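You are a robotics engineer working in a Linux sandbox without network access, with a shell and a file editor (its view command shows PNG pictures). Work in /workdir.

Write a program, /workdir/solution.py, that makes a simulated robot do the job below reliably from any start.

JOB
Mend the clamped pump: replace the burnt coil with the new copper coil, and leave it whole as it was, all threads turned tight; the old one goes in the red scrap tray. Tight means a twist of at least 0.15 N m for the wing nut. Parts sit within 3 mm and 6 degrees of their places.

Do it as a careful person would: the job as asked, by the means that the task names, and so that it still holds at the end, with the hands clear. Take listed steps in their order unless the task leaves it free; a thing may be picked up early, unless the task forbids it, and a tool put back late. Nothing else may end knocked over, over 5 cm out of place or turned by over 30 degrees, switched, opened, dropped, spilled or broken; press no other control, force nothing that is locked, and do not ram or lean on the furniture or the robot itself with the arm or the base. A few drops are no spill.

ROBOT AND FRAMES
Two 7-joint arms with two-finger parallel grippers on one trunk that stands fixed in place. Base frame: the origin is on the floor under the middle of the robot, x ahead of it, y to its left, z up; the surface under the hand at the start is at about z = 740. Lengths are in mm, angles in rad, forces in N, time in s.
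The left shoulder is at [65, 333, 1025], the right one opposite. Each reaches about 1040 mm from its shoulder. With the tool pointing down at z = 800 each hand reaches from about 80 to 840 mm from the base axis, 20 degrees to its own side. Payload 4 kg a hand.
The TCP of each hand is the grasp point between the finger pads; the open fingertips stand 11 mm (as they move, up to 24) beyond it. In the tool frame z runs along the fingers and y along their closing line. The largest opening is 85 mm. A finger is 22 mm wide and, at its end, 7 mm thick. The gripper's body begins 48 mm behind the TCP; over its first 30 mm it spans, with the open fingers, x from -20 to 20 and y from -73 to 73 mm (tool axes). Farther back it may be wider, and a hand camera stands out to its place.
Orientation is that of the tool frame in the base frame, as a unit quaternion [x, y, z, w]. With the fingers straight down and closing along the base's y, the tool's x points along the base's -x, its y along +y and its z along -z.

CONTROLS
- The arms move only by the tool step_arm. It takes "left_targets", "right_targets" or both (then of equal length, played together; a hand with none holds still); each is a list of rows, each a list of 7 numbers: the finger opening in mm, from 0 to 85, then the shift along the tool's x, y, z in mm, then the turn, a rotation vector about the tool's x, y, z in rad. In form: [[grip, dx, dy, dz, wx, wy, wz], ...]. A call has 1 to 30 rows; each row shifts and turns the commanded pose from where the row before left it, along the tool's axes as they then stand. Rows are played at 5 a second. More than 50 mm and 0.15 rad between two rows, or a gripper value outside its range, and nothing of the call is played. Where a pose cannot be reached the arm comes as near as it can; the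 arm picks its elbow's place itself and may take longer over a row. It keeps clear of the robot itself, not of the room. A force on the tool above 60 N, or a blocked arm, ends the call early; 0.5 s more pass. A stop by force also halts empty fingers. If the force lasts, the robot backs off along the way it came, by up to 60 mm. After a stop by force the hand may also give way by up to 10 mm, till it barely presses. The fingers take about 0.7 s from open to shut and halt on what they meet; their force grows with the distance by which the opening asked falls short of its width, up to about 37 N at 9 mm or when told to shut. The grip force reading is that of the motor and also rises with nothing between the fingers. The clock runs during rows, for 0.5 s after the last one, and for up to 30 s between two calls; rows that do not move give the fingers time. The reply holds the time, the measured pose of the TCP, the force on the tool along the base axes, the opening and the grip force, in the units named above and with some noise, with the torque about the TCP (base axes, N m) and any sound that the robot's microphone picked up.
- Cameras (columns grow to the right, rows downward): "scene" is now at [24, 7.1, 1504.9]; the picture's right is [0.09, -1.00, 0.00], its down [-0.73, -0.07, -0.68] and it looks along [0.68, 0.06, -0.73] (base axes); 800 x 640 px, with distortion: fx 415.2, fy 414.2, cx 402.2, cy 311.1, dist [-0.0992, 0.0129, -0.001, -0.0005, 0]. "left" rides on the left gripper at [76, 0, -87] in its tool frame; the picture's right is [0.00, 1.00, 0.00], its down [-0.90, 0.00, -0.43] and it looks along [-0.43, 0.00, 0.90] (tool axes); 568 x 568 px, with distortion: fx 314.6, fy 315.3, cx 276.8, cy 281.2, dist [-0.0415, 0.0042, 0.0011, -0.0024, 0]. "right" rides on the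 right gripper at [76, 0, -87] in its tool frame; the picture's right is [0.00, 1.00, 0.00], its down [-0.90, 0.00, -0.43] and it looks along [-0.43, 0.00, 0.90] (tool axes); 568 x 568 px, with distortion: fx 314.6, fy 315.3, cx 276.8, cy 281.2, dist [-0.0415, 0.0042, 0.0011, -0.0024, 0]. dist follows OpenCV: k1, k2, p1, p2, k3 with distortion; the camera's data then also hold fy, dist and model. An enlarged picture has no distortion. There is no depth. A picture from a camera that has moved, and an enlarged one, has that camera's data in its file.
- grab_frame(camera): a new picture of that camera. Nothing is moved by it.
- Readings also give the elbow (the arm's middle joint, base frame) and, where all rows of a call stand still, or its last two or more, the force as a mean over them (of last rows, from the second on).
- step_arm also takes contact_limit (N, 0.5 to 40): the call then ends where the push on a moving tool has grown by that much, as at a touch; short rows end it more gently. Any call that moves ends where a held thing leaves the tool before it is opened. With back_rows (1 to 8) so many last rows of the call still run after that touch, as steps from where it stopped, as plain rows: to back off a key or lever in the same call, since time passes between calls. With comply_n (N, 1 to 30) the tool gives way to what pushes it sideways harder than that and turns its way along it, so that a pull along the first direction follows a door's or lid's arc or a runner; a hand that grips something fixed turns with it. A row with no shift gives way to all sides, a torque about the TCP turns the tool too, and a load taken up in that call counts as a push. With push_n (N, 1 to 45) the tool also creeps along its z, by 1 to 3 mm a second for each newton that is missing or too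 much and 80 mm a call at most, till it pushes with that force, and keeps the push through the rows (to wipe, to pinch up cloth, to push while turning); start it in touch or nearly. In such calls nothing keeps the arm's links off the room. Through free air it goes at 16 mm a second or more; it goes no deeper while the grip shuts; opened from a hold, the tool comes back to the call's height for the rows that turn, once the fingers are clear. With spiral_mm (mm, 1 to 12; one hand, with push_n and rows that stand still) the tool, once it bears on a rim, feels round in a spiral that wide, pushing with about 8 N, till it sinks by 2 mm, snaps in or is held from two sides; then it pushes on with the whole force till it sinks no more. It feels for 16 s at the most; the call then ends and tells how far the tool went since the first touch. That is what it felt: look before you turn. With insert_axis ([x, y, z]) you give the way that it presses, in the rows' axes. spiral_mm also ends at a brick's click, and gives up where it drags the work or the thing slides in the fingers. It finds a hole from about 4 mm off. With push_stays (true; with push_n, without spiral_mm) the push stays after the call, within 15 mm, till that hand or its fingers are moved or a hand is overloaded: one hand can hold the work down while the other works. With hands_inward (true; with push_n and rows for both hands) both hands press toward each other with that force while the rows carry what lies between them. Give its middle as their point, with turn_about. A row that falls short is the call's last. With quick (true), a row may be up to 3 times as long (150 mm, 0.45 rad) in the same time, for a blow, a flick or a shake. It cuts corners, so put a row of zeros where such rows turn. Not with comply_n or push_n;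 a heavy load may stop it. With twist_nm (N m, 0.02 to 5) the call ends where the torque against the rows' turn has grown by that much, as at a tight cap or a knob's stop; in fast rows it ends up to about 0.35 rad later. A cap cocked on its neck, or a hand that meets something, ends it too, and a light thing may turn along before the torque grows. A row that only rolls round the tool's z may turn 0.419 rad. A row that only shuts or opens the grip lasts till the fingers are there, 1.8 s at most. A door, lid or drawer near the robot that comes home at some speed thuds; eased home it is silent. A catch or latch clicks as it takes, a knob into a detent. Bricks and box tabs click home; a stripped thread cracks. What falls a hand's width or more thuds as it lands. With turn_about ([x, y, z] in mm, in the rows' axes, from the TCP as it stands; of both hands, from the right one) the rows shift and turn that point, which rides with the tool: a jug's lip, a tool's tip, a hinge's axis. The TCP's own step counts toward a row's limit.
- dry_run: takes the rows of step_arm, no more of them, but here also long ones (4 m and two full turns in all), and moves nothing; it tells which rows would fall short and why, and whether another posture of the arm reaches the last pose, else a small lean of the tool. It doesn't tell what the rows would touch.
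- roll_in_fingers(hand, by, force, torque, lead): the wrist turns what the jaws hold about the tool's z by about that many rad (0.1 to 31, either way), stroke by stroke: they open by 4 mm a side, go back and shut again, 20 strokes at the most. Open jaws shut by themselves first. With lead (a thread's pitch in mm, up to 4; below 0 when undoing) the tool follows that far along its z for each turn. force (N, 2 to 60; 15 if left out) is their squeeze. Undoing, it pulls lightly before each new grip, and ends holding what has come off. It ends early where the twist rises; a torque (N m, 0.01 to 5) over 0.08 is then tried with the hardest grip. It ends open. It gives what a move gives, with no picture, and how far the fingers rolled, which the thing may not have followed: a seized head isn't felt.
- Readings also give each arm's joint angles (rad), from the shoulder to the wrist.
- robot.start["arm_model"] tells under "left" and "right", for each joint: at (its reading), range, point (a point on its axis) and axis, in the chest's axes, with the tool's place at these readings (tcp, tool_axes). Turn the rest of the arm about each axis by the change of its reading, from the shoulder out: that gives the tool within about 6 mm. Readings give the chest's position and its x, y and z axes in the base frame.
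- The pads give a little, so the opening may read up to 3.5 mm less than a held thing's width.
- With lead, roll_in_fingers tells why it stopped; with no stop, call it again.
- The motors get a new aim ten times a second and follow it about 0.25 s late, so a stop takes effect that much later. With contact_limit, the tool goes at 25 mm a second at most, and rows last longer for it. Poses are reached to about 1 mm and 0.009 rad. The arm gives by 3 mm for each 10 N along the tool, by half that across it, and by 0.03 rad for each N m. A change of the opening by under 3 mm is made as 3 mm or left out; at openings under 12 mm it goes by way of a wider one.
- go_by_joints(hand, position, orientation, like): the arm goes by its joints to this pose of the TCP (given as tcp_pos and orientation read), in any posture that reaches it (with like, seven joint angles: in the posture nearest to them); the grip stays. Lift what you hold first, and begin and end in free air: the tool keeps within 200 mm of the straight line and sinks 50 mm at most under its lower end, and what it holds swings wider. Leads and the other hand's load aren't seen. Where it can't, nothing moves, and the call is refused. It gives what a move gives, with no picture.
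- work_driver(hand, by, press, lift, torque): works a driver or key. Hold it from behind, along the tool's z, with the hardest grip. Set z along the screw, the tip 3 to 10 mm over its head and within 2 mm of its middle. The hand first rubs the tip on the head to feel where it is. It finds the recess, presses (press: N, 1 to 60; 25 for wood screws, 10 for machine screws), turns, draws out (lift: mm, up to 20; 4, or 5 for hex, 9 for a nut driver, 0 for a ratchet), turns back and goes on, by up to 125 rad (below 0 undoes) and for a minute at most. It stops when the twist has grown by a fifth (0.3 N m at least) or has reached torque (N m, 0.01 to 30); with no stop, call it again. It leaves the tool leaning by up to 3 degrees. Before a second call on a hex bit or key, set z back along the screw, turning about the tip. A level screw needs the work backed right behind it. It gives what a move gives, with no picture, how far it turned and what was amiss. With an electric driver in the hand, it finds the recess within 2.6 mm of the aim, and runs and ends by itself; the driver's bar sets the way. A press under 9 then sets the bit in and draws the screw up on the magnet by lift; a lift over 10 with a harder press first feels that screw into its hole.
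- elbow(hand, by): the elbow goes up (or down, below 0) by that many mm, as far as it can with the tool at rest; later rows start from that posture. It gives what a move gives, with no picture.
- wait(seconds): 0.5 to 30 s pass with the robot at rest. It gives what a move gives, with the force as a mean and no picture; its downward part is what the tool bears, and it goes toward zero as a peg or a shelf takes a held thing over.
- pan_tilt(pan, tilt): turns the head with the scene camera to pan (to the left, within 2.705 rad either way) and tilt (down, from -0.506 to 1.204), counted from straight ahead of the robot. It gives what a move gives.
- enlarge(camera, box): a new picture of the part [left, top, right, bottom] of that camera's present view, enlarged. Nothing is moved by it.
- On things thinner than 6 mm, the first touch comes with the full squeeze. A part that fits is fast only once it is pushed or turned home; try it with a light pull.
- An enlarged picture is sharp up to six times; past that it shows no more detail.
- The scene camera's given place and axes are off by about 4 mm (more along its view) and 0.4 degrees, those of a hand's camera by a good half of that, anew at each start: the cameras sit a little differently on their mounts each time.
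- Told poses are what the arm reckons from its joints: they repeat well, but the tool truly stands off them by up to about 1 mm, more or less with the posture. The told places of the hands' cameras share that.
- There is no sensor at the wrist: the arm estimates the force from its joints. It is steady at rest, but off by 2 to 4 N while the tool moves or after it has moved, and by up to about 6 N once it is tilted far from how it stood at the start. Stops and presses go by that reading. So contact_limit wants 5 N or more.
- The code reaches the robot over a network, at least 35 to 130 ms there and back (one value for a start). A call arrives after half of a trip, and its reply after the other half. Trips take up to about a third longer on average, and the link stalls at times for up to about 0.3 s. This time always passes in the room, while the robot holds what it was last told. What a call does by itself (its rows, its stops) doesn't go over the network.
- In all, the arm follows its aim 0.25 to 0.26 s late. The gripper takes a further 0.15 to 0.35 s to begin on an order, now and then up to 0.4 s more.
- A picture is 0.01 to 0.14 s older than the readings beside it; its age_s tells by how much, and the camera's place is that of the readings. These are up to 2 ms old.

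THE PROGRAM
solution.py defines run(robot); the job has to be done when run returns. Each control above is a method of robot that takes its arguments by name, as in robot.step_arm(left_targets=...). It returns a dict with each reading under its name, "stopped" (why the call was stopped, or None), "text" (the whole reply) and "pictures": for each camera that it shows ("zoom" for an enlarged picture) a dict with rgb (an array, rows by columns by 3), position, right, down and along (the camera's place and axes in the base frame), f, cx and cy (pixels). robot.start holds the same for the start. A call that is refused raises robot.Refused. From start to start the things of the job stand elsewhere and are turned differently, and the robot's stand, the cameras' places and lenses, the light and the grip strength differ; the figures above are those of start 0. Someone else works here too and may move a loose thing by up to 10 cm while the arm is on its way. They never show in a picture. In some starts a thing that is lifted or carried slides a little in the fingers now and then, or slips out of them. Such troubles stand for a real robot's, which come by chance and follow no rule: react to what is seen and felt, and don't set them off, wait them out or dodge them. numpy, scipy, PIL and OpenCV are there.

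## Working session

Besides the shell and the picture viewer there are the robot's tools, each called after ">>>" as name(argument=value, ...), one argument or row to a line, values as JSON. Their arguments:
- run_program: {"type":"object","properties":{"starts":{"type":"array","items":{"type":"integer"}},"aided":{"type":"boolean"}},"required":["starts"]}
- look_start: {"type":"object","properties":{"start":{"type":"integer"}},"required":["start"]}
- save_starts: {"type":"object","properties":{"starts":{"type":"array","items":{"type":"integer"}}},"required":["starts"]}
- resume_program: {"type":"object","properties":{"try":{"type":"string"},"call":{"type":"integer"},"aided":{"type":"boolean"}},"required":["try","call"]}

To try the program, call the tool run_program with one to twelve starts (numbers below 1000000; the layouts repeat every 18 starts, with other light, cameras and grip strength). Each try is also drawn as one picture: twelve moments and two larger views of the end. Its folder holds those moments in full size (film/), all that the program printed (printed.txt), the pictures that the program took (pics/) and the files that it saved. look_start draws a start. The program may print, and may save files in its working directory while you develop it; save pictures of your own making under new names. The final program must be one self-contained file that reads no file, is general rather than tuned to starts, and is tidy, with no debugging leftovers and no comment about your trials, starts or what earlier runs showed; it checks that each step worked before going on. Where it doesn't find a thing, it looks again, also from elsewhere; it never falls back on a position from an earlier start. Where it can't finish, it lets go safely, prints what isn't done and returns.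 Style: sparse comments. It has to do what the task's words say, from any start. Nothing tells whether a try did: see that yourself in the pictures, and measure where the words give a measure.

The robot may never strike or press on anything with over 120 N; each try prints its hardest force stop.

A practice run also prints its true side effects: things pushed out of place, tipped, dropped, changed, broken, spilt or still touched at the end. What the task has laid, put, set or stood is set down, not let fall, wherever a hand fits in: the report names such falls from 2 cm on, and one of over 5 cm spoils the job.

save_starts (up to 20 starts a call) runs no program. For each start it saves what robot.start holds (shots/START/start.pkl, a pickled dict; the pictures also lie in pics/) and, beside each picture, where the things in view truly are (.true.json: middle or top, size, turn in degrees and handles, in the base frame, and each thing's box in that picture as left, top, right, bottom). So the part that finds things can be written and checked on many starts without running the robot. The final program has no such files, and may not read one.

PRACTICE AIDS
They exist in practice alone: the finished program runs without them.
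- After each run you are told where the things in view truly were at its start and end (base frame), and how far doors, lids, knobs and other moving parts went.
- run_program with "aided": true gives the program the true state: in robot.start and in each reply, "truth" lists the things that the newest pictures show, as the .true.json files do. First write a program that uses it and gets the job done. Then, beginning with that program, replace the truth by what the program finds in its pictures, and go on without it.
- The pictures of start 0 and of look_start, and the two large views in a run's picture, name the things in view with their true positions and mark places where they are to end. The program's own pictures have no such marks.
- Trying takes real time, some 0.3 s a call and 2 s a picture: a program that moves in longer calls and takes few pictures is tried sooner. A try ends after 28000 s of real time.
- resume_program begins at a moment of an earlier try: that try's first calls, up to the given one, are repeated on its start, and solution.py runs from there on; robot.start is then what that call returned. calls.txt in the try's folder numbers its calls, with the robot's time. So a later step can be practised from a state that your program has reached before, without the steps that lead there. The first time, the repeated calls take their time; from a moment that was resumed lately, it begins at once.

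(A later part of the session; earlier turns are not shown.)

```bash
cd /workdir && cat src/3_arm.py
```

```text
# -------------------------------------------------------------------- arms

UPPER_ARM, FOREARM, WRIST, REACH = 420.8, 314.3, 309.5, 730.0
HAND_CAMERA = frame((76, 0, -87), np.c_[Y, (-0.902, 0, -0.431), (-0.431, 0, 0.902)])
STILL = [np.zeros(6)]


class Failure(Exception):
    """The job can't go on."""


class Mishap(Exception):
    """A step went wrong in a way that another attempt may mend."""


class Arm:
    def __init__(self, robot, side):
        self.robot, self.side, self.sign = robot, side, 1 if side == 'left' else -1
        base = robot.start['arm_model'][side]['point'][0]
        self.shoulder = np.array(robot.start['chest position']) + [base[0], base[1], 0]
        self.camera, self.calibrated = Camera(robot, side), False
        self.opening, self.load, self.resting = 85.0, None, False
        self.read(robot.start)

    def read(self, reply):
        axes = Rotation.from_quat(reply[self.side + '_orientation']).as_matrix()
        self.pose = frame(reply[self.side + '_tcp_pos'], axes)
        self.camera.pose = self.pose @ HAND_CAMERA
        self.width, self.moment = reply[self.side + '_grip_width'], np.array(reply[self.side + '_moment'])
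        self.joints = np.array(reply[self.side + '_joint angles'])
        if self.load:
            self.load.pose = self.pose @ self.load.in_hand
            if self.width < 0.5 * self.load.grip.width:
                part, self.load = self.load, None
                part.place = None
                raise Mishap(f'the {part.name} slipped out of the fingers')

    def body(self):
        return hand_shape(round(min(self.width, 85)), False), self.pose

    def wrist(self, pose):
        return pose[:3, 3] - WRIST * pose[:3, 2] - self.shoulder

    def bearing(self, pose):
        return np.arctan2(*self.wrist(pose)[1::-1])

    def posture(self, pose):
        """The joint angles for a pose with the elbow up, or None where there are none."""
        wrist, bearing, tool = self.wrist(pose), self.bearing(pose), pose[:3, 2]
        span = norm(wrist)
        if not 290 < span < REACH:
            return None
        bend = np.arccos((span ** 2 - UPPER_ARM ** 2 - FOREARM ** 2) / (2 * UPPER_ARM * FOREARM))
        lift = np.arccos(wrist[2] / span) - np.arctan2(FOREARM * np.sin(bend), UPPER_ARM + FOREARM * np.cos(bend))
        ahead, hinge = np.array([[np.cos(bearing), np.sin(bearing), 0], [-np.sin(bearing), np.cos(bearing), 0]])
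        forearm = ahead * np.sin(lift + bend) + Z * np.cos(lift + bend)
        pivot = unit(np.cross(forearm, tool))
        swivel, nod = angle_about(forearm, hinge, pivot), np.arccos(forearm @ tool)
        roll = angle_about(tool, pivot, -pose[:3, 1])
        if abs(swivel) > 1.7 or not 0.3 < nod < 1.97 or abs(roll) > 2.85:
            return None
        return np.array([-self.sign * bearing, lift, 0, bend, self.sign * swivel, nod, self.sign * roll])

    def within_reach(self, pose):
        """The pose, drawn level toward the shoulder as far as it has to be."""
        wrist = self.wrist(pose)
        excess = norm(wrist[:2]) - np.sqrt(max((REACH - 2) ** 2 - wrist[2] ** 2, 0))
        return frame(-max(excess, 0) * unit(wrist * [1, 1, 0])) @ pose

    def toward(self, pose, vector):
        """The pose shifted by as much of the vector as stays within reach."""
        for share in np.linspace(1, 0, 41):
            if norm(self.wrist(pose) + share * vector) < REACH:
                break
        return frame(share * vector) @ pose

    def play(self, rows, **options):
        """Play rows of shifts and turns; tells why they were cut short, if they were."""
        for i in range(0, len(rows), 30):
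            targets = [[float(v) for v in (self.opening, *row)] for row in rows[i:i + 30]]
            reply = self.robot.step_arm(**{self.side + '_targets': targets}, **options)
            self.read(reply)
            if reply['stopped']:
                return reply['stopped']
        return None

    def rows_to(self, target, step):
        """A straight way to a pose, turning round the way that the wrist allows."""
        axes, shift = self.pose[:3, :3], target[:3, 3] - self.pose[:3, 3]
        normal = np.cross(axes[:, 2], target[:3, 2])
        swing = unit(normal) * np.arctan2(norm(normal), axes[:, 2] @ target[:3, 2])
        roll = angle_about(target[:3, 2], turn(swing) @ axes[:, 0], target[:3, 0])
        joints = self.posture(target)
        if joints is not None:
            wanted = self.sign * (joints[6] - self.joints[6]) + self.bearing(self.pose) - self.bearing(target)
            roll = wanted + wrap(roll - wanted)
        count = int(max(1, np.ceil(norm(shift) / step), np.ceil((norm(swing) + abs(roll)) / 0.145)))
        way = [turn(swing * t) @ axes @ turn(Z * roll * t) for t in np.linspace(0, 1, count + 1)]
        return [np.r_[a.T @ shift / count, rotvec(a.T @ b)] for a, b in zip(way, way[1:])]

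    def rows_by(self, vector, step):
        count = int(max(1, np.ceil(norm(vector) / step)))
        return [np.r_[vector @ self.pose[:3, :3] / count, 0, 0, 0]] * count

    @staticmethod
    def rows_round(angle, step=0.4):
        count = int(max(1, np.ceil(abs(angle) / step)))
        return [np.r_[0, 0, 0, 0, 0, angle / count]] * count

    def error(self, target):
        """How far the tool is from a pose, counting a turn by what it does to a held part."""
        return norm(target[:3, 3] - self.pose[:3, 3]) + 30 * norm(rotvec(inv(self.pose) @ target))

    def move(self, target, step=40.0, **options):
        self.resting = False
        if self.play(self.rows_to(target, step), **options):
            raise Mishap(f'the {self.side} hand met something on its way')

    def settle(self, target, tolerance=0.7, **options):
        for _ in range(4):
            if self.error(target) > tolerance:
                self.move(target, 10.0, **options)
        if self.error(target) > 5:
            raise Mishap(f'the {self.side} hand fell short of its aim')

    def open_to(self, opening):
        if opening != self.opening:
            self.opening, self.load = opening, None
            self.play(STILL)

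    def back_off(self):
        self.move(self.toward(self.pose, -70 * self.pose[:3, 2]), 15.0)

    def jump(self, target):
        """Go by the joints, high in free air, so that the elbow ends up."""
        joints = self.posture(target)
        self.resting = False
        self.read(self.robot.go_by_joints(
            hand=self.side, position=target[:3, 3].tolist(), like=None if joints is None else joints.tolist(),
            orientation=Rotation.from_matrix(target[:3, :3]).as_quat().tolist()))

    def facing(self, point, roll):
        """The upright tool pose at a point with the wrist rolled so far from its middle."""
        return frame(point, downward(self.bearing(frame(point, downward(0))) + PI - roll))
```

```bash
cd /workdir && sed -n 1,330p src/4_job.py
```

```text
# ------------------------------------------------------------------- parts

BENCH_LEVEL = 740.0
THREAD_PITCH, THREAD_TURNS, WING = 1.0, 6.1, 3.2
STROKE_END, TIGHT = 1.7, 0.15
SEEN, CLEARLY_SEEN, ATTEMPTS = 0.4, 0.53, 12
ON_BENCH, ON_PUMP = (4, 4, 0.2, 0.002, 0.002, 0.1), (2, 2, 2, 0.05, 0.05, 0.05)


class Grip:
    """A way to hold a part: the pads meet it at a height, and their tips reach on by depth."""

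    def __init__(self, width, opening, height, depth, axes):
        self.width, self.opening, self.point = width, opening, Z * height
        self.pose = frame(self.point - axes[:, 2] * (fingertip(width) - depth), axes)


class Part:
    """A loose thing.

    Its seat is in the pump's frame, and entry is how far above that it first meets the pump.
    Its sides are the turns that lay it down, and waist is the height at which it is then held.
    Its place is 'seat', 'pump' (but not seated), 'bench', 'tray', 'hand' or None (lost).
    """

    def __init__(self, name, shape, tint, seat=None, entry=0.0, grips=(), turns=(0,), sides=(), waist=0, body=None):
        self.name, self.shape, self.body, self.tint = name, shape, body or shape, tint
        self.seat, self.entry, self.turns = frame(seat or (0, 0, 0)), entry, turns
        self.upright_grips, self.sides, self.waist = grips, sides, waist
        self.place = 'seat' if seat else None
        self.pose = self.in_hand = self.grip = None
        self.unscrewed, self.slack = 0.0, False

    @property
    def middle(self):
        return apply(self.pose, self.shape.middle)

    @property
    def lying(self):
        return lean(self.pose) > 0.7

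    def grips(self):
        if not self.lying:
            return self.upright_grips
        axes, yaw = self.pose[:3, :3], np.arctan2(self.pose[1, 2], self.pose[0, 2])
        points = (self.shape.points - self.waist * Z) @ axes.T @ turn(Z * yaw)
        width = np.ptp(points[np.abs(points[:, 0]) < 20, 1]) - 1
        depths = [(pitch, (-points[:, 2].min() - 11 * abs(np.sin(pitch))) / np.cos(pitch)) for pitch in fan(0.5, 0.25)]
        return [Grip(width, round(width + 18), self.waist, min(depth, 10), axes.T @ downward(yaw + flip, pitch))
                for flip in (0, PI) for pitch, depth in depths if depth > 4.5]

    def held_well(self):
        slide = self.grip.pose @ self.in_hand
        return norm(apply(slide, self.grip.point) - self.grip.point) < 9 and norm(rotvec(slide)) < 0.2


ALONG_X, ALONG_Y = (PI / 2, -PI / 2), (0.0, PI)
COIL_GRIPS = [Grip(width, width + 18, 19, 5, downward(yaw, pitch))
              for width, yaws in ((38, ALONG_X), (34, ALONG_Y)) for yaw in yaws for pitch in fan(0.4, 0.2)]
NUT_GRIPS = [Grip(WING, 18, 14, 2.8, downward(yaw)) for yaw in ALONG_Y]
COVER_GRIPS = [Grip(28, 50, 34, 8, downward(yaw)) for yaw in ALONG_X + ALONG_Y]
HOUSING_GRIPS = [Grip(56, 75, 27, 9, downward(yaw)) for yaw in ALONG_X]
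BRIDGE_GRIPS = [Grip(34, 56, 4.5, 3, downward(yaw)) for yaw in ALONG_X]
COIL_SIDES = [turn(axis * PI / 2) for axis in (X, Y)]
NUT_SIDES = [turn(X * PI / 2) @ turn(Z * roll) for roll in fan(0.34, 0.17)] + [turn(X * 2 * PI / 3)]


# --------------------------------------------------------------------- job

class Job:
    def __init__(self, robot):
        self.robot, self.troubles = robot, (Failure, Mishap, robot.Refused)
        self.arms = [Arm(robot, 'left'), Arm(robot, 'right')]
        self.scene = Camera(robot, 'scene')
        self.nuts = [Part(name, NUT, 'pale', (0, STUD_Y * s, 118), 9, NUT_GRIPS, (0, PI), NUT_SIDES, 16)
                     for name, s in zip(('first wing nut', 'second wing nut'), BOTH)]
        self.cover = Part('cover', COVER, 'pale', (0, 0, 112), 15, COVER_GRIPS)
        self.housing = Part('rotor housing', HOUSING, 'dark', (0, 0, 73), 31, HOUSING_GRIPS)
        self.bridge = Part('terminal bridge', BRIDGE, 'blue', (0, 0, 62), 28, BRIDGE_GRIPS)
        self.burnt = Part('burnt coil', BURNT_COIL, 'dark', (0, -LEG_Y, 24), 66, COIL_GRIPS, (0, PI), COIL_SIDES, 19)
        self.sound = Part('sound coil', COIL, 'red', (0, LEG_Y, 24))
        self.new = Part('new coil', COIL, 'red', None, 66, COIL_GRIPS, (0, PI), COIL_SIDES, 19)
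        self.tray = Part('scrap tray', TRAY, 'red', turns=(0, PI), body=TRAY_WALLS)
        self.parts = [*self.nuts, self.cover, self.housing, self.bridge, self.burnt, self.sound, self.new, self.tray]
        self.pump = self.bare = self.clutter = None
        self.level = BENCH_LEVEL
        self.assemblies = {}

    # ---- what is where

    def assembly(self, without=None):
        """The stand with the parts that sit on it, as one shape; the nuts are left out."""
        seated = [p for p in self.parts if p.place == 'seat' and p is not without and p not in self.nuts]
        key = tuple((p.name, p.seat[1, 3]) for p in seated)
        if key not in self.assemblies:
            self.assemblies[key] = joined([(STAND, np.eye(4))] + [(p.shape, p.seat) for p in seated])
        return self.assemblies[key]

    def loose(self, without=None):
        return [(p.body, p.pose) for p in self.parts if p is not without and p.pose is not None
                and p.place is not None and (p.place != 'seat' or p in self.nuts)]

    def others(self, part=None):
        return self.loose(part) + ([] if self.pump is None else [(self.assembly(part), self.pump)])

    def set_pump(self, pose):
        self.pump = pose
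        for part in self.parts:
            if part.place == 'seat':
                part.pose = raised(pose @ part.seat, THREAD_PITCH * part.unscrewed)

    def over_pump(self, pose):
        return (np.abs(apply(inv(self.pump), pose[:3, 3])[:2]) < (55, 85)).all()

    def in_tray(self, pose):
        return self.tray.place is not None and (np.abs(apply(inv(self.tray.pose), pose[:3, 3])[:2]) < (60, 45)).all()

    def standing(self, part, pose):
        """The pose let down on the bench, the tray's floor or the pump's plate."""
        floor = 0 if part is self.tray else TRAY_FLOOR * self.in_tray(pose) + PLATE * self.over_pump(pose)
        return raised(pose, self.level + floor - apply(pose, part.body.points)[:, 2].min())

    def shot(self, arm, point=None, radius=None):
        return arm.camera.shot(point, radius, [arm.body()])

    # ---- seeing

    def hunt(self, camera, blockers, part):
        """Look closely at the patches of a part's colour; True where one of them is the part."""
        around, reach = (self.pump[:2, 3], 480) if part.pose is None else (part.pose[:2, 3], 260)
        wide, radius = camera.shot(blockers=blockers), part.shape.radius
        height = self.level + part.shape.middle[2]
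        plan = Plan(wide, height)
        mask = tinted(plan.rgb, part.tint) & (norm(Plan.POINTS - around, axis=2) < reach)
        mask[mask] = ~wide.blocked(np.c_[Plan.POINTS[mask], np.full(mask.sum(), height)], self.others(part))
        step = max(1.5, radius / 20)
        turns, shifts = np.arange(0, 2 * PI, 2 * step / radius), grid(0.5 * radius + 15, step)
        stances = [[turn(Z * angle) for angle in turns[:len(turns) // len(part.turns) + 1]]]
        if part.sides and part.pose is not None:
            stances.append([turn(Z * angle) @ side for angle in turns for side in part.sides])
        best = (0.47, None)
        for place in sorted(plan.patches(mask, 1.2 * radius, 0.08), key=lambda p: norm(p - around))[:8]:
            point = np.r_[place, height]
            shot = camera.shot(point, 1.6 * radius + 25, blockers)
            for stance in stances:
                poses = [self.standing(part, frame(point - axes @ part.shape.middle, axes)) for axes in stance]
                if best[0] < 0.68:
                    fit = match(shot, part.shape, poses, shifts, step, ON_BENCH, self.others(part), keep=6)
                    best = max(best, fit, key=lambda item: item[0])
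            if best[0] > 0.6:
                break
        if best[1] is not None:
            part.pose, part.place = best[1], 'tray' if self.in_tray(best[1]) else 'bench'
        return best[1] is not None

    def hunt_on_pump(self, arm, part):
        """Look for a part on or over its seat, where it may sit askew."""
        seat = self.pump @ part.seat
        self.travel(arm, arm.within_reach(arm.facing(apply(self.pump, 210 * Z), 1.5 * arm.sign)))
        self.refit_pump(arm)
        shot = self.shot(arm, apply(seat, part.shape.middle + Z * part.entry / 2), part.shape.radius + part.entry / 2 + 15)
        turns = np.arange(0, PI, 0.15) if part in self.nuts else fan(0.2, 0.07)
        poses = [nudged(spun(seat, angle), 0, tilt, apply(seat, part.shape.middle))
                 for tilt in grid(0.2, 0.1) for angle in turns]
        shifts = np.concatenate([grid(8, 2) + Z * height for height in np.arange(-2, part.entry + 5, 2)])
        merit, pose = match(shot, part.shape, poses, shifts, 2.0, ON_PUMP, self.others(part), keep=12)
        if merit > CLEARLY_SEEN:
            home = norm(pose[:3, 3] - seat[:3, 3]) < 2.5 and norm(rotvec(inv(seat) @ pose)) < 0.07
            part.pose, part.place = pose, 'seat' if home and part not in self.nuts else 'pump'
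        return merit > CLEARLY_SEEN

    def search(self, part):
        """Find a part that isn't where it was thought to be, from one place after another."""
        around = self.pump if part.pose is None else part.pose
        part.place = None
        if part.pose is None:
            offsets = ((90, 0), (0, 220), (0, -220), (-200, 0), (-140, 300), (-140, -300), (100, 160), (100, -160))
        else:
            offsets = ((0, 0), (-110, 0), (0, 130), (0, -130), (80, 0), (-120, 120), (-120, -120))
        for i, offset in enumerate(offsets):
            point = np.r_[around[:2, 3] + offset, self.level + 250]
            arm = min(self.arms, key=lambda a: norm(point - a.shoulder) + 200 * a.resting - 1e4 * bool(a.load))
            self.bring(arm)
            if not arm.load:
                arm.open_to(85.0)
            if i == 0 and part.pose is not None and part.entry and apart(around, self.pump) < 150:
                if self.hunt_on_pump(arm, part):
                    return
            self.travel(arm, arm.within_reach(arm.facing(point, (0, 1.3, -1.3)[i % 3])))
            if self.hunt(arm.camera, [arm.body()], part):
                return
        raise Failure(f'the {part.name} is nowhere to be seen')

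    def find_pump(self):
        shape = self.assembly()
        plan = Plan(self.scene.shot(), self.level + 10)
        for place in sorted(plan.patches(tinted(plan.rgb, 'blue'), 130, 0.08), key=lambda p: norm(p - (600, 0)))[:10]:
            shot = self.scene.shot(np.r_[place, self.level + 60], 170)
            poses = [frame((*place, self.level), turn(Z * angle)) for angle in np.arange(0, 2 * PI, PI / 30)]
            merit, pose = match(shot, shape, poses, grid(65, 3.5), 3.5, (5, 5, 2, 0.003, 0.003, 0.1), keep=6)
            if merit > SEEN:
                return pose
        return None

    def survey(self):
        for arm in self.arms:
            self.rest(arm)
        pan, tilt = self.robot.start['head pan, tilt']
        for swing in (0, 0.5, -0.5, 1.0, -1.0):
            if swing:
                self.robot.pan_tilt(pan=pan + swing, tilt=tilt)
            pose = self.find_pump()
            if pose is not None:
                break
        else:
            raise Failure('the pump is nowhere to be seen')
        self.set_pump(pose)
        for part in (self.tray, self.new):
            self.hunt(self.scene, [], part)
        wide = self.scene.shot()
        plan = Plan(wide, self.level)
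        self.bare = cv2.medianBlur(plan.bare(self.pump[:3, 3] - 150 * X).astype(np.uint8), 3)
        self.clutter = (self.bare == 0) & plan.shown & (norm(Plan.POINTS - self.pump[:2, 3], axis=2) < 550)
        points = np.c_[Plan.POINTS[self.clutter], np.full(self.clutter.sum(), self.level)]
        self.clutter[self.clutter] = ~wide.blocked(points, self.others())
        for part in (self.tray, self.new):
            if part.place is None:
                self.search(part)

    def calibrate(self, arm):
        """Learn how the hand's camera sits from views of the pump from all sides."""
        arm.open_to(85.0)
        shape, shots = self.assembly(), []
        middle = apply(self.pump, 85 * Z)
        for roll, pitch in ((1.8, 0), (0, 0), (-1.8, 0), (-2.2, -0.5)):
            tool = arm.facing(middle, roll * arm.sign) @ frame(axes=turn(Y * pitch))
            camera = tool @ HAND_CAMERA
            tool = frame(middle - 250 * camera[:3, 2] - camera[:3, 3]) @ tool
            self.travel(arm, arm.within_reach(raised(tool, max(0, self.headroom(arm, tool)))))
            arm.play(STILL)
            shots.append(self.shot(arm, middle, 125))
            poses = [spun(self.pump, angle) for angle in (0, -0.05, 0.05)]
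            merit, pose = match(shots[-1], shape, poses, grid(16, 2), 2, (4, 4, 3, 0.003, 0.003, 0.05), self.loose())
            if merit < 0.8 * SEEN:
                raise Mishap('the pump does not show as it should')
            self.set_pump(pose)
        for shot in shots:
            shot.blockers += self.loose()
        arm.camera.mount, pose = calibrate(shots, shape, self.pump)
        self.set_pump(frame(pose[:3, 3], turn(Z * heading(pose))))
        self.level, arm.calibrated = pose[2, 3], True

    def refit_pump(self, arm, without=None):
        """The arm's error changes with its posture, so the pump is measured anew before work on it."""
        shot = self.shot(arm, apply(self.pump, 60 * Z), 115)
        shape = self.assembly(without)
        others = self.loose() + ([(without.shape, without.pose)] if without and without.place == 'seat' else [])
        pose = refine(shot, shape, self.pump, (1.5, 1.5, 0.05, 0, 0, 0.003), 2.5, others)
        if agreement(shot, shape, pose, others) > SEEN:
            self.set_pump(frame(np.r_[pose[:2, 3], self.level], pose[:3, :3]))

    def look(self, arm, part):
        """Measure a part from where the hand is; False where it isn't there."""
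        turns, shifts, play = fan(0.3, 0.075), grid(15, 1.5), ON_BENCH
        if part.place == 'seat':
            self.refit_pump(arm, part)
            turns, shifts, play = [0], grid(3, 1), (1, 1, 0.5, 0.01, 0.01, 0.03)
            if part in self.nuts:
                turns, shifts, play = np.arange(0, PI, 0.08), grid(1, 1), (0.5, 0.5, 0.5, 0.005, 0.005, 0.1)
        elif part.place == 'pump':
            turns, shifts, play = [0], grid(4, 1), ON_PUMP
        else:
            part.pose = self.standing(part, part.pose)
        shot = self.shot(arm, part.middle, part.shape.radius + 18)
        merit, pose = match(shot, part.shape, [spun(part.pose, angle) for angle in turns], shifts,
                            1.5 if play is ON_BENCH else 1.0, play, self.others(part))
        if merit > SEEN:
            part.pose = pose
        return merit > SEEN

    def look_at_load(self, arm):
        """Measure how the part lies in the fingers, where it may have slid or turned; True if it shows clearly."""
        part, axes = arm.load, arm.pose[:3, :3]
        if part in self.nuts:  # the pads hide it
            return True
        gripped = arm.pose @ inv(part.grip.pose)
        shot = self.shot(arm, apply(gripped, part.shape.middle) + 8 * axes[:, 2], part.shape.radius + 18)
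        shifts = grid(21, 1.5, axes[:, 0], axes[:, 2]) + 10 * axes[:, 2]
        twists = fan(0.25, 0.05) if part in (self.cover, self.housing) else [0]
        best = (SEEN, None)
        for spins in ([(0, a, b) for a in fan(0.25, 0.06) for b in twists], np.outer(fan(1.6, 0.06), Y)):
            poses = [nudged(gripped, 0, axes @ spin, apply(gripped, part.grip.point)) for spin in spins]
            fit = match(shot, part.shape, poses, shifts, 1.5, (1, 0.4, 1, 0.01, 0.03, 0.03), (), axes, keep=10)
            best = max(best, fit, key=lambda item: item[0])
            if best[0] > CLEARLY_SEEN:
                break
        if best[1] is not None:
            part.pose, part.in_hand = best[1], inv(arm.pose) @ best[1]
        return best[0] > CLEARLY_SEEN

    # ---- getting about

    def headroom(self, arm, tool):
        """How far a tool pose has to be raised for the hand and its load to pass over the pump."""
        lowest = apply(tool, hand_shape(round(min(arm.width, 85))).points)[:, 2].min()
        if arm.load:
            lowest = min(lowest, apply(tool @ arm.load.in_hand, arm.load.shape.points)[:, 2].min())
        return self.level + (self.assembly().points[:, 2].max() if self.pump is not None else 200) + 12 - lowest

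    def travel(self, arm, target):
        """Go to a pose by a way that leads over all things on the bench, with room for a load to slide."""
        way = [target]
        if apart(arm.pose, target) + 80 * norm(rotvec(inv(arm.pose) @ target)) > 15:
            up, down = (Z * max(0, self.headroom(arm, pose) + 18 * bool(arm.load)) for pose in (arm.pose, target))
            way = [arm.toward(arm.pose, up), arm.within_reach(frame(up) @ arm.pose),
                   arm.within_reach(frame(down) @ target), arm.toward(target, down), target]
        for pose in way:
            if arm.error(pose) > 4:
                low = self.headroom(arm, pose) > 1 and pose[2, 3] < arm.pose[2, 3]
                arm.move(pose, 15.0 if low else 25.0 if arm.load else 40.0)
        arm.settle(target, 3.0)

    def rise(self, arm):
        if self.pump is not None:
            lift = max(0, self.headroom(arm, arm.pose))
            self.travel(arm, arm.toward(arm.pose, Z * lift))
            self.travel(arm, arm.within_reach(raised(arm.pose, max(0, self.headroom(arm, arm.pose)) + 70)))
```

```bash
cd /workdir && sed -n '331,$p' src/4_job.py
```

```text
    def rest(self, arm):
        if not arm.resting:
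            self.rise(arm)
            arm.jump(arm.facing(np.array([270, 520 * arm.sign, self.level + 340]), 0.0))
            arm.resting = True

    def bring(self, arm):
        """Make an arm ready for work, with the other one out of its way."""
        for other in self.arms:
            if other is not arm:
                self.rest(other)
        if not arm.load and (arm.resting or abs(arm.joints[2]) > 0.7):
            self.rise(arm)
            arm.jump(arm.facing(np.r_[self.pump[:2, 3] - (150, -60 * arm.sign), self.level + 290], 0.0))
        if not arm.calibrated:
            self.calibrate(arm)

    # ---- planning

    def spots(self, part, askew=False):
        """Costs and poses of free places on the bench; a part held askew may be let go leaning, or on its side."""
        radius = part.shape.radius
        far = norm(Plan.POINTS - self.pump[:2, 3], axis=2)
        clear = cv2.distanceTransform(np.uint8(~self.clutter), cv2.DIST_L2, 5) * Plan.CELL
        cost = far / 100 + np.maximum(0, 120 - clear) / 40 + np.maximum(0, Plan.POINTS[..., 0] - self.pump[0, 3]) / 40
        free = (cv2.distanceTransform(self.bare, cv2.DIST_L2, 5) * Plan.CELL > radius + 30) & (far > 150 + radius)
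        free &= far < 390 - radius
        for shape, pose in self.loose(part):
            free &= norm(Plan.POINTS - pose[:2, 3], axis=2) > radius + shape.radius + 40
        places = []
        while free.any() and len(places) < 16:
            places.append((cost[free].min(), Plan.POINTS[free][np.argmin(cost[free])]))
            free &= norm(Plan.POINTS - places[-1][1], axis=2) > 55
        stances = [(0, np.eye(3))]
        if askew and part.sides:
            stances += [(1, turn(tilt)) for tilt in grid(0.4, 0.4)[1:] if norm(tilt) < 0.5]
            stances += [(20, axes) for side in part.sides[:2] for axes in (side, side.T)]
        stances = [(extra + 0.2 * abs(angle), self.standing(part, frame(axes=turn(Z * (heading(self.pump) + angle)) @ axes)))
                   for extra, axes in stances for angle in np.arange(-3, 5) * PI / 4]
        return [(cost + extra, frame((*place, 0)) @ pose) for cost, place in places for extra, pose in stances]

    def goals(self, part, place):
        """Costs and poses that would do for a part at a place."""
        if place == 'seat':
            turns = np.arange(8) * PI / 4 if part in self.nuts else part.turns
            return [(0.0, spun(self.pump @ part.seat, angle)) for angle in turns]
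        if place == 'tray':
            return [(norm(offset) / 20, self.tray.pose @ frame(offset + TRAY_FLOOR * Z, turn(Z * angle)))
                    for offset in grid(15, 15) for angle in np.arange(12) * PI / 6]
        return self.spots(part)

    def strain(self, arm, part, grip, tool, pose):
        """The cost of holding a part at a pose with the tool at another; infinite where that can't be done."""
        if tool[2, 2] > -0.3:
            return np.inf
        lift = self.level + STUD_TOP + 10 - pose[2, 3] if self.over_pump(pose) else 45
        stations = [tool, raised(tool, max(lift, 30)), tool @ frame(-45 * Z)]
        postures = [arm.posture(station) for station in stations]
        if any(joints is None for joints in postures):
            return np.inf
        hand = hand_shape(grip.opening)
        points = apply(tool, hand.points)
        room = points[:, 2].min() - self.level + 4
        for shape, at in self.others(part):
            near = points[norm(points - apply(at, shape.middle), axis=1) < shape.radius + 25]
            if len(near):
                room = min(room, hand.gap(apply(inv(tool) @ at, shape.points[:1200])), shape.gap(apply(inv(at), near)))
        if room < 1:
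            return np.inf
        low = points[points[:, 2] < self.level + 160]
        cells = np.clip(((low[:, :2] - Plan.POINTS[0, 0]) / Plan.CELL).astype(int), 0, np.array(self.bare.shape) - 1)
        return (max(0, max(norm(arm.wrist(station)) for station in stations) - 705) / 12
                + 2 * max(0, abs(postures[0][6]) - 2.2) + 3 * np.arccos(min(1, -tool[2, 2])) + max(0, 5 - room) / 4
                + 15 * self.clutter[cells[:, 0], cells[:, 1]].sum() / len(points))

    def best_goal(self, arm, part, grip, in_hand, goals, limit=np.inf):
        best = (limit, None)
        for cost, goal in sorted(goals, key=lambda item: item[0]):
            if cost < best[0]:
                cost += self.strain(arm, part, grip, goal @ inv(in_hand), goal)
                best = min(best, (cost, goal), key=lambda item: item[0])
        return best

    def plan(self, part, goals):
        """The arm and the grip that bring a part to one of the goals most easily, or None."""
        starts = [(self.strain(arm, part, grip, part.pose @ grip.pose, part.pose) + arm.resting + 2 * (not arm.calibrated),
                   arm, grip) for grip in part.grips() for arm in self.arms]
        least, choice = np.inf, None
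        for cost, arm, grip in sorted(starts, key=lambda item: item[0]):
            if cost < least:
                rest, goal = self.best_goal(arm, part, grip, inv(grip.pose), goals, least - cost)
                if goal is not None:
                    least, choice = cost + rest, (arm, grip)
        return choice

    def relays(self, part, place):
        """The places on the bench from which an arm that serves the goal can take the part."""
        goals = self.goals(part, place)
        arms = [arm for arm in self.arms if any(
            self.best_goal(arm, part, grip, inv(grip.pose), goals)[1] is not None for grip in part.grips())]
        return [(cost, pose) for cost, pose in self.spots(part)
                if any(norm(arm.wrist(frame(pose[:3, 3] + 100 * Z, downward(0)))) < 690 for arm in arms)]

    # ---- handling

    def shut_on(self, arm, part, grip):
        arm.open_to(0.0)
        if abs(arm.width - grip.width) > 2.5:
            arm.open_to(grip.opening)
            arm.back_off()
            raise Mishap(f'the fingers missed the {part.name}')
        arm.load, part.grip, part.in_hand = part, grip, inv(grip.pose)

    def approach(self, arm, part, grip):
        """Go up to a part and measure it; False where it lies so differently that a new plan is due."""
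        self.bring(arm)
        expected, tool = part.pose.copy(), part.pose @ grip.pose
        arm.open_to(grip.opening)
        self.travel(arm, arm.toward(tool, -70 * tool[:3, 2]))
        if self.look(arm, part):
            return apart(part.pose, expected) < 12
        self.search(part)
        return False

    def take(self, arm, part, grip):
        """Grip a part and lift it; tells whether that was done."""
        if not self.approach(arm, part, grip):
            return False
        if part in self.nuts and apart(part.pose, self.pump @ part.seat) < 3:
            self.unscrew(arm, part)
        else:
            tool = part.pose @ grip.pose
            arm.settle(tool @ frame(-42 * Z), contact_limit=12)
            arm.move(tool, 8.0, contact_limit=10)
            arm.settle(tool, 1.2, contact_limit=10)
            self.shut_on(arm, part, grip)
        lift = self.level + STUD_TOP + 8 - part.pose[2, 3] if self.over_pump(part.pose) else 20
        part.place = 'hand'
        if arm.play(arm.rows_by(Z * max(lift, 12), 5.0), contact_limit=20):
            raise Mishap(f'the {part.name} caught on something')
        return True

    def lower(self, arm, goal, limit):
        """Let the load down till it bears; tells how far above its goal it then is."""
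        arm.play(arm.rows_by(Z * (goal[2, 3] - 4 - arm.load.pose[2, 3]), 2.5), contact_limit=limit)
        return arm.load.pose[2, 3] - goal[2, 3]

    def feel_in(self, arm, goal):
        """Feel round for the way in; tells how far above its goal the load then is."""
        arm.play(STILL * 5, push_n=7, spiral_mm=4, insert_axis=(-Z @ arm.pose[:3, :3]).tolist())
        return arm.load.pose[2, 3] - goal[2, 3]

    def let_go(self, arm, place):
        part = arm.load
        part.place = place
        arm.open_to(part.grip.opening)
        arm.back_off()

    def aim(self, arm, goals):
        part = arm.load
        goal = self.best_goal(arm, part, part.grip, part.in_hand, goals)[1]
        if goal is None:
            raise Mishap(f'the {part.name} cannot be brought to its place in this grip')
        return goal

    def set_down(self, arm, goals, place):
        part = arm.load
        goal = self.aim(arm, goals)
        self.travel(arm, arm.toward(goal @ inv(part.in_hand), Z * (70 if place == 'tray' else 40)))
        self.look_at_load(arm)
        if place == 'tray':
            if not self.look(arm, self.tray):
                self.search(self.tray)
            goal = self.aim(arm, self.goals(part, place))
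            self.travel(arm, arm.toward(goal @ inv(part.in_hand), Z * 45))
        elif not part.held_well():
            goal = self.aim(arm, self.spots(part, True))
            self.travel(arm, arm.toward(goal @ inv(part.in_hand), Z * 20))
        arm.settle(raised(goal, 10) @ inv(part.in_hand), 2.0, contact_limit=8)
        if self.lower(arm, goal, 5) > 3 and self.lower(arm, goal, 9) > 5:
            self.bare[norm(Plan.POINTS - goal[:2, 3], axis=2) < 30] = 0
            raise Mishap(f'something lies where the {part.name} was to go')
        self.let_go(arm, place)
        part.pose = frame(part.pose[:3, 3], turn(Z * heading(part.pose)))
        if not self.look(arm, part):
            self.search(part)

    def line_up(self, arm, goal):
        """Bring the load to just above where it enters the pump; gives the goal as it is seen from there."""
        part = arm.load
        seat = inv(self.pump) @ goal
        above = raised(goal, self.level + STUD_TOP + 10 - goal[2, 3]) @ inv(part.in_hand)
        self.travel(arm, arm.toward(above, Z * 20))
        if not self.look_at_load(arm) or not part.held_well():
            raise Mishap(f'the {part.name} has shifted in the fingers')
        self.refit_pump(arm)
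        goal = self.pump @ seat
        arm.settle(raised(goal, self.level + STUD_TOP + 6 - goal[2, 3]) @ inv(part.in_hand), 1.5, contact_limit=8)
        arm.settle(raised(goal, part.entry + 5) @ inv(part.in_hand), 0.5, contact_limit=8)
        return goal

    def insert(self, arm):
        part = arm.load
        goal = self.line_up(arm, self.aim(arm, self.goals(part, 'seat')))
        gap = self.lower(arm, goal, 6)
        for _ in range(3):
            if gap > 1.5 and apart(part.pose, goal) < 4:
                gap = self.feel_in(arm, goal)
        if gap > 3 or apart(part.pose, goal) > 4:
            arm.play(arm.rows_by(Z * (part.entry + 10 - gap), 5.0), contact_limit=25)
            raise Mishap(f'the {part.name} did not go home')
        self.let_go(arm, 'seat')
        part.pose = goal
        if not self.look(arm, part):
            self.search(part)

    # ---- wing nuts

    def grip_wings(self, arm, nut, way):
        """Take a nut on its stud afresh; tells how far the wrist can then turn it that way."""
        pose = frame(np.r_[nut.pose[:2, 3], self.level + nut.seat[2, 3] + THREAD_PITCH * max(nut.unscrewed, 0)],
                     turn(Z * heading(nut.pose)))
        options = [(arm.sign * joints[6], grip) for grip in NUT_GRIPS
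                   for joints in [arm.posture(pose @ grip.pose)] if joints is not None]
        if not options:
            raise Mishap('a wing nut is out of reach')
        roll, grip = min(options, key=lambda item: way * item[0])
        tool = pose @ grip.pose
        arm.open_to(grip.opening)
        back = sum(row[5] for row in arm.rows_to(tool, 40))
        arm.play(arm.rows_by(Z * (tool[2, 3] + 14 - arm.pose[2, 3]), 20) + STILL + arm.rows_round(back))
        arm.settle(raised(tool, 14), 1.0)
        arm.move(tool, 5.0, contact_limit=10)
        self.shut_on(arm, nut, grip)
        return STROKE_END - way * roll

    def turn_nut(self, arm, angle, step, **options):
        nut, before = arm.load, arm.pose
        stopped = arm.play(arm.rows_round(angle, step), **options)
        turned = angle_about(-Z, before[:3, 0], arm.pose[:3, 0])
        nut.unscrewed -= (angle / 2 + wrap(turned - angle / 2)) / (2 * PI)
        return stopped

    def comes_off(self, arm):
        """Pull lightly at the held nut."""
        height = arm.pose[2, 3]
        arm.play(arm.rows_by(4 * Z, 2) + STILL)
        return arm.pose[2, 3] - height > 1.8

    def end_stroke(self, arm, start):
        """Let a nut go; half a turn has led the hand to the other side of the stud."""
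        nut = arm.load
        arm.open_to(nut.grip.opening)
        nut.pose[:2, 3] = (start[:2, 3] + arm.pose[:2, 3]) / 2

    def unscrew(self, arm, nut):
        nut.slack = True
        while nut.unscrewed < 2 * THREAD_TURNS:
            room = self.grip_wings(arm, nut, -1)
            start = arm.pose
            self.turn_nut(arm, -room, 0.3)
            if nut.unscrewed > THREAD_TURNS / 2 and self.comes_off(arm):
                return
            self.end_stroke(arm, start)
        raise Failure(f'the {nut.name} does not come off')

    def start_thread(self, arm):
        nut = arm.load
        goal = raised(self.pump @ nut.seat, THREAD_PITCH * THREAD_TURNS)
        tool = arm.facing((goal @ inv(nut.in_hand))[:3, 3], -STROKE_END)
        goal = self.line_up(arm, spun(goal, heading(tool @ nut.in_hand) - heading(goal)))
        for _ in range(3):
            gap = self.lower(arm, goal, 5)
            if gap > 1.5:
                gap = self.feel_in(arm, goal)
            if not -2 < gap < 6 or apart(nut.pose, goal) > 4.5:
                break
            nut.unscrewed, start = THREAD_TURNS, arm.pose
            self.turn_nut(arm, PI, 0.2, push_n=4)
            if not self.comes_off(arm):
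                nut.slack = True
                return self.let_go(arm, 'seat')
            arm.move(raised(start, 5))
        arm.play(arm.rows_by(12 * Z, 4))
        raise Mishap(f'the {nut.name} did not take on its thread')

    def bears(self, arm, room):
        """Turn the held nut on till it twists back hard enough to part the fingers; False if the wrist ran out."""
        nut, snug, moments = arm.load, arm.width, [arm.moment[2]]
        while room > 0.05:
            near, before = nut.unscrewed < 0.6, nut.unscrewed
            self.turn_nut(arm, min(room, 0.25 if near else PI / 2), 0.07 if near else 0.3, twist_nm=0.6)
            room -= max(0.05, 2 * PI * (before - nut.unscrewed))
            if arm.width > snug + 1.2 or (arm.width > snug + 0.2 and arm.moment[2] - np.median(moments) > 3.3 * TIGHT):
                return True
            moments.append(arm.moment[2])
        return False

    def tighten(self, nut):
        choice = self.plan(nut, self.goals(nut, 'seat'))
        if choice is None:
            raise Failure(f'no hand can get at the {nut.name}')
        arm, grip = choice
        if not self.approach(arm, nut, grip):
            return
        while nut.unscrewed > -2:
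            room = self.grip_wings(arm, nut, 1)
            start = arm.pose
            if not self.bears(arm, room):
                self.end_stroke(arm, start)
                continue
            loaded = arm.moment[2]
            arm.open_to(grip.opening)
            twist = loaded - arm.moment[2]
            if twist > 2 * TIGHT:
                arm.back_off()
                if nut.unscrewed > 1.5:
                    return self.carry(nut, 'bench')
                nut.slack, nut.unscrewed = False, 0.0
                return print(f'The {nut.name} is tight at {twist:.2f} N m.')
            if not self.approach(arm, nut, grip):
                return
        raise Failure(f'the {nut.name} does not get tight')

    # ---- the whole

    def carry(self, part, place):
        """Move a part to a place, or to the bench where no one grip serves both ends."""
        goals = self.goals(part, place)
        choice = None if part.lying else self.plan(part, goals)
        if choice is None:
            place, goals = 'bench', self.spots(part, True) if part.lying else self.relays(part, place)
            choice = self.plan(part, goals)
        if choice is None:
            raise Failure(f'no hand can get at the {part.name}')
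        arm, grip = choice
        if not self.take(arm, part, grip):
            return
        if place != 'seat':
            self.set_down(arm, goals, place)
        elif part in self.nuts:
            self.start_thread(arm)
        else:
            self.insert(arm)

    def free_hands(self):
        for arm in self.arms:
            if arm.load and arm.load.place == 'seat':
                self.let_go(arm, 'seat')
            elif arm.load:
                self.set_down(arm, self.spots(arm.load, True), 'bench')

    def deliver(self, part, place):
        for _ in range(ATTEMPTS):
            try:
                self.free_hands()
                if part.place is None:
                    self.search(part)
                if part.place != place:
                    self.carry(part, place)
                elif place == 'seat' and part.slack:
                    self.tighten(part)
                else:
                    return
            except Mishap as mishap:
                print(f'Trying again: {mishap}.')
        raise Failure(f'the {part.name} could not be brought to its place')

    def tell_coils(self):
        """See which of the two bared coils is the burnt one."""
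        arm = next(a for a in self.arms if not a.resting)
        self.travel(arm, arm.within_reach(arm.facing(apply(self.pump, 190 * Z), 0.0)))
        shot = self.shot(arm, apply(self.pump, 50 * Z), 70)
        shares = [shot.tint_share(COIL, part.pose, self.others(part)) for part in (self.burnt, self.sound)]
        if shares[0] > shares[1]:
            self.burnt.seat, self.sound.seat = self.sound.seat, self.burnt.seat
            self.set_pump(self.pump)
        self.new.seat = self.burnt.seat

    def steps(self):
        stack = [self.cover, self.housing, self.bridge]
        move = functools.partial(functools.partial, self.deliver)
        return ([('find the things', self.survey)]
                + [(f'take off the {part.name}', move(part, 'bench')) for part in self.nuts + stack]
                + [('tell which coil is burnt', self.tell_coils), ('scrap the burnt coil', move(self.burnt, 'tray'))]
                + [(f'fit the {part.name}', move(part, 'seat')) for part in [self.new] + stack[::-1] + self.nuts])

    def withdraw(self):
        """Leave with empty hands, whatever has happened."""
        for _ in range(3):
            with contextlib.suppress(*self.troubles):
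                self.free_hands()
        for arm in self.arms:
            with contextlib.suppress(*self.troubles):
                if arm.load:
                    self.lower(arm, frame(Z * self.level), 6)
                    self.let_go(arm, None)
            with contextlib.suppress(*self.troubles):
                self.rest(arm)


def run(robot):
    job = Job(robot)
    steps = job.steps()
    try:
        while steps:
            steps[0][1]()
            steps.pop(0)
    except job.troubles as trouble:
        print(f'Stopped: {trouble}. Not done: {"; ".join(name for name, _ in steps)}.')
    job.withdraw()
```

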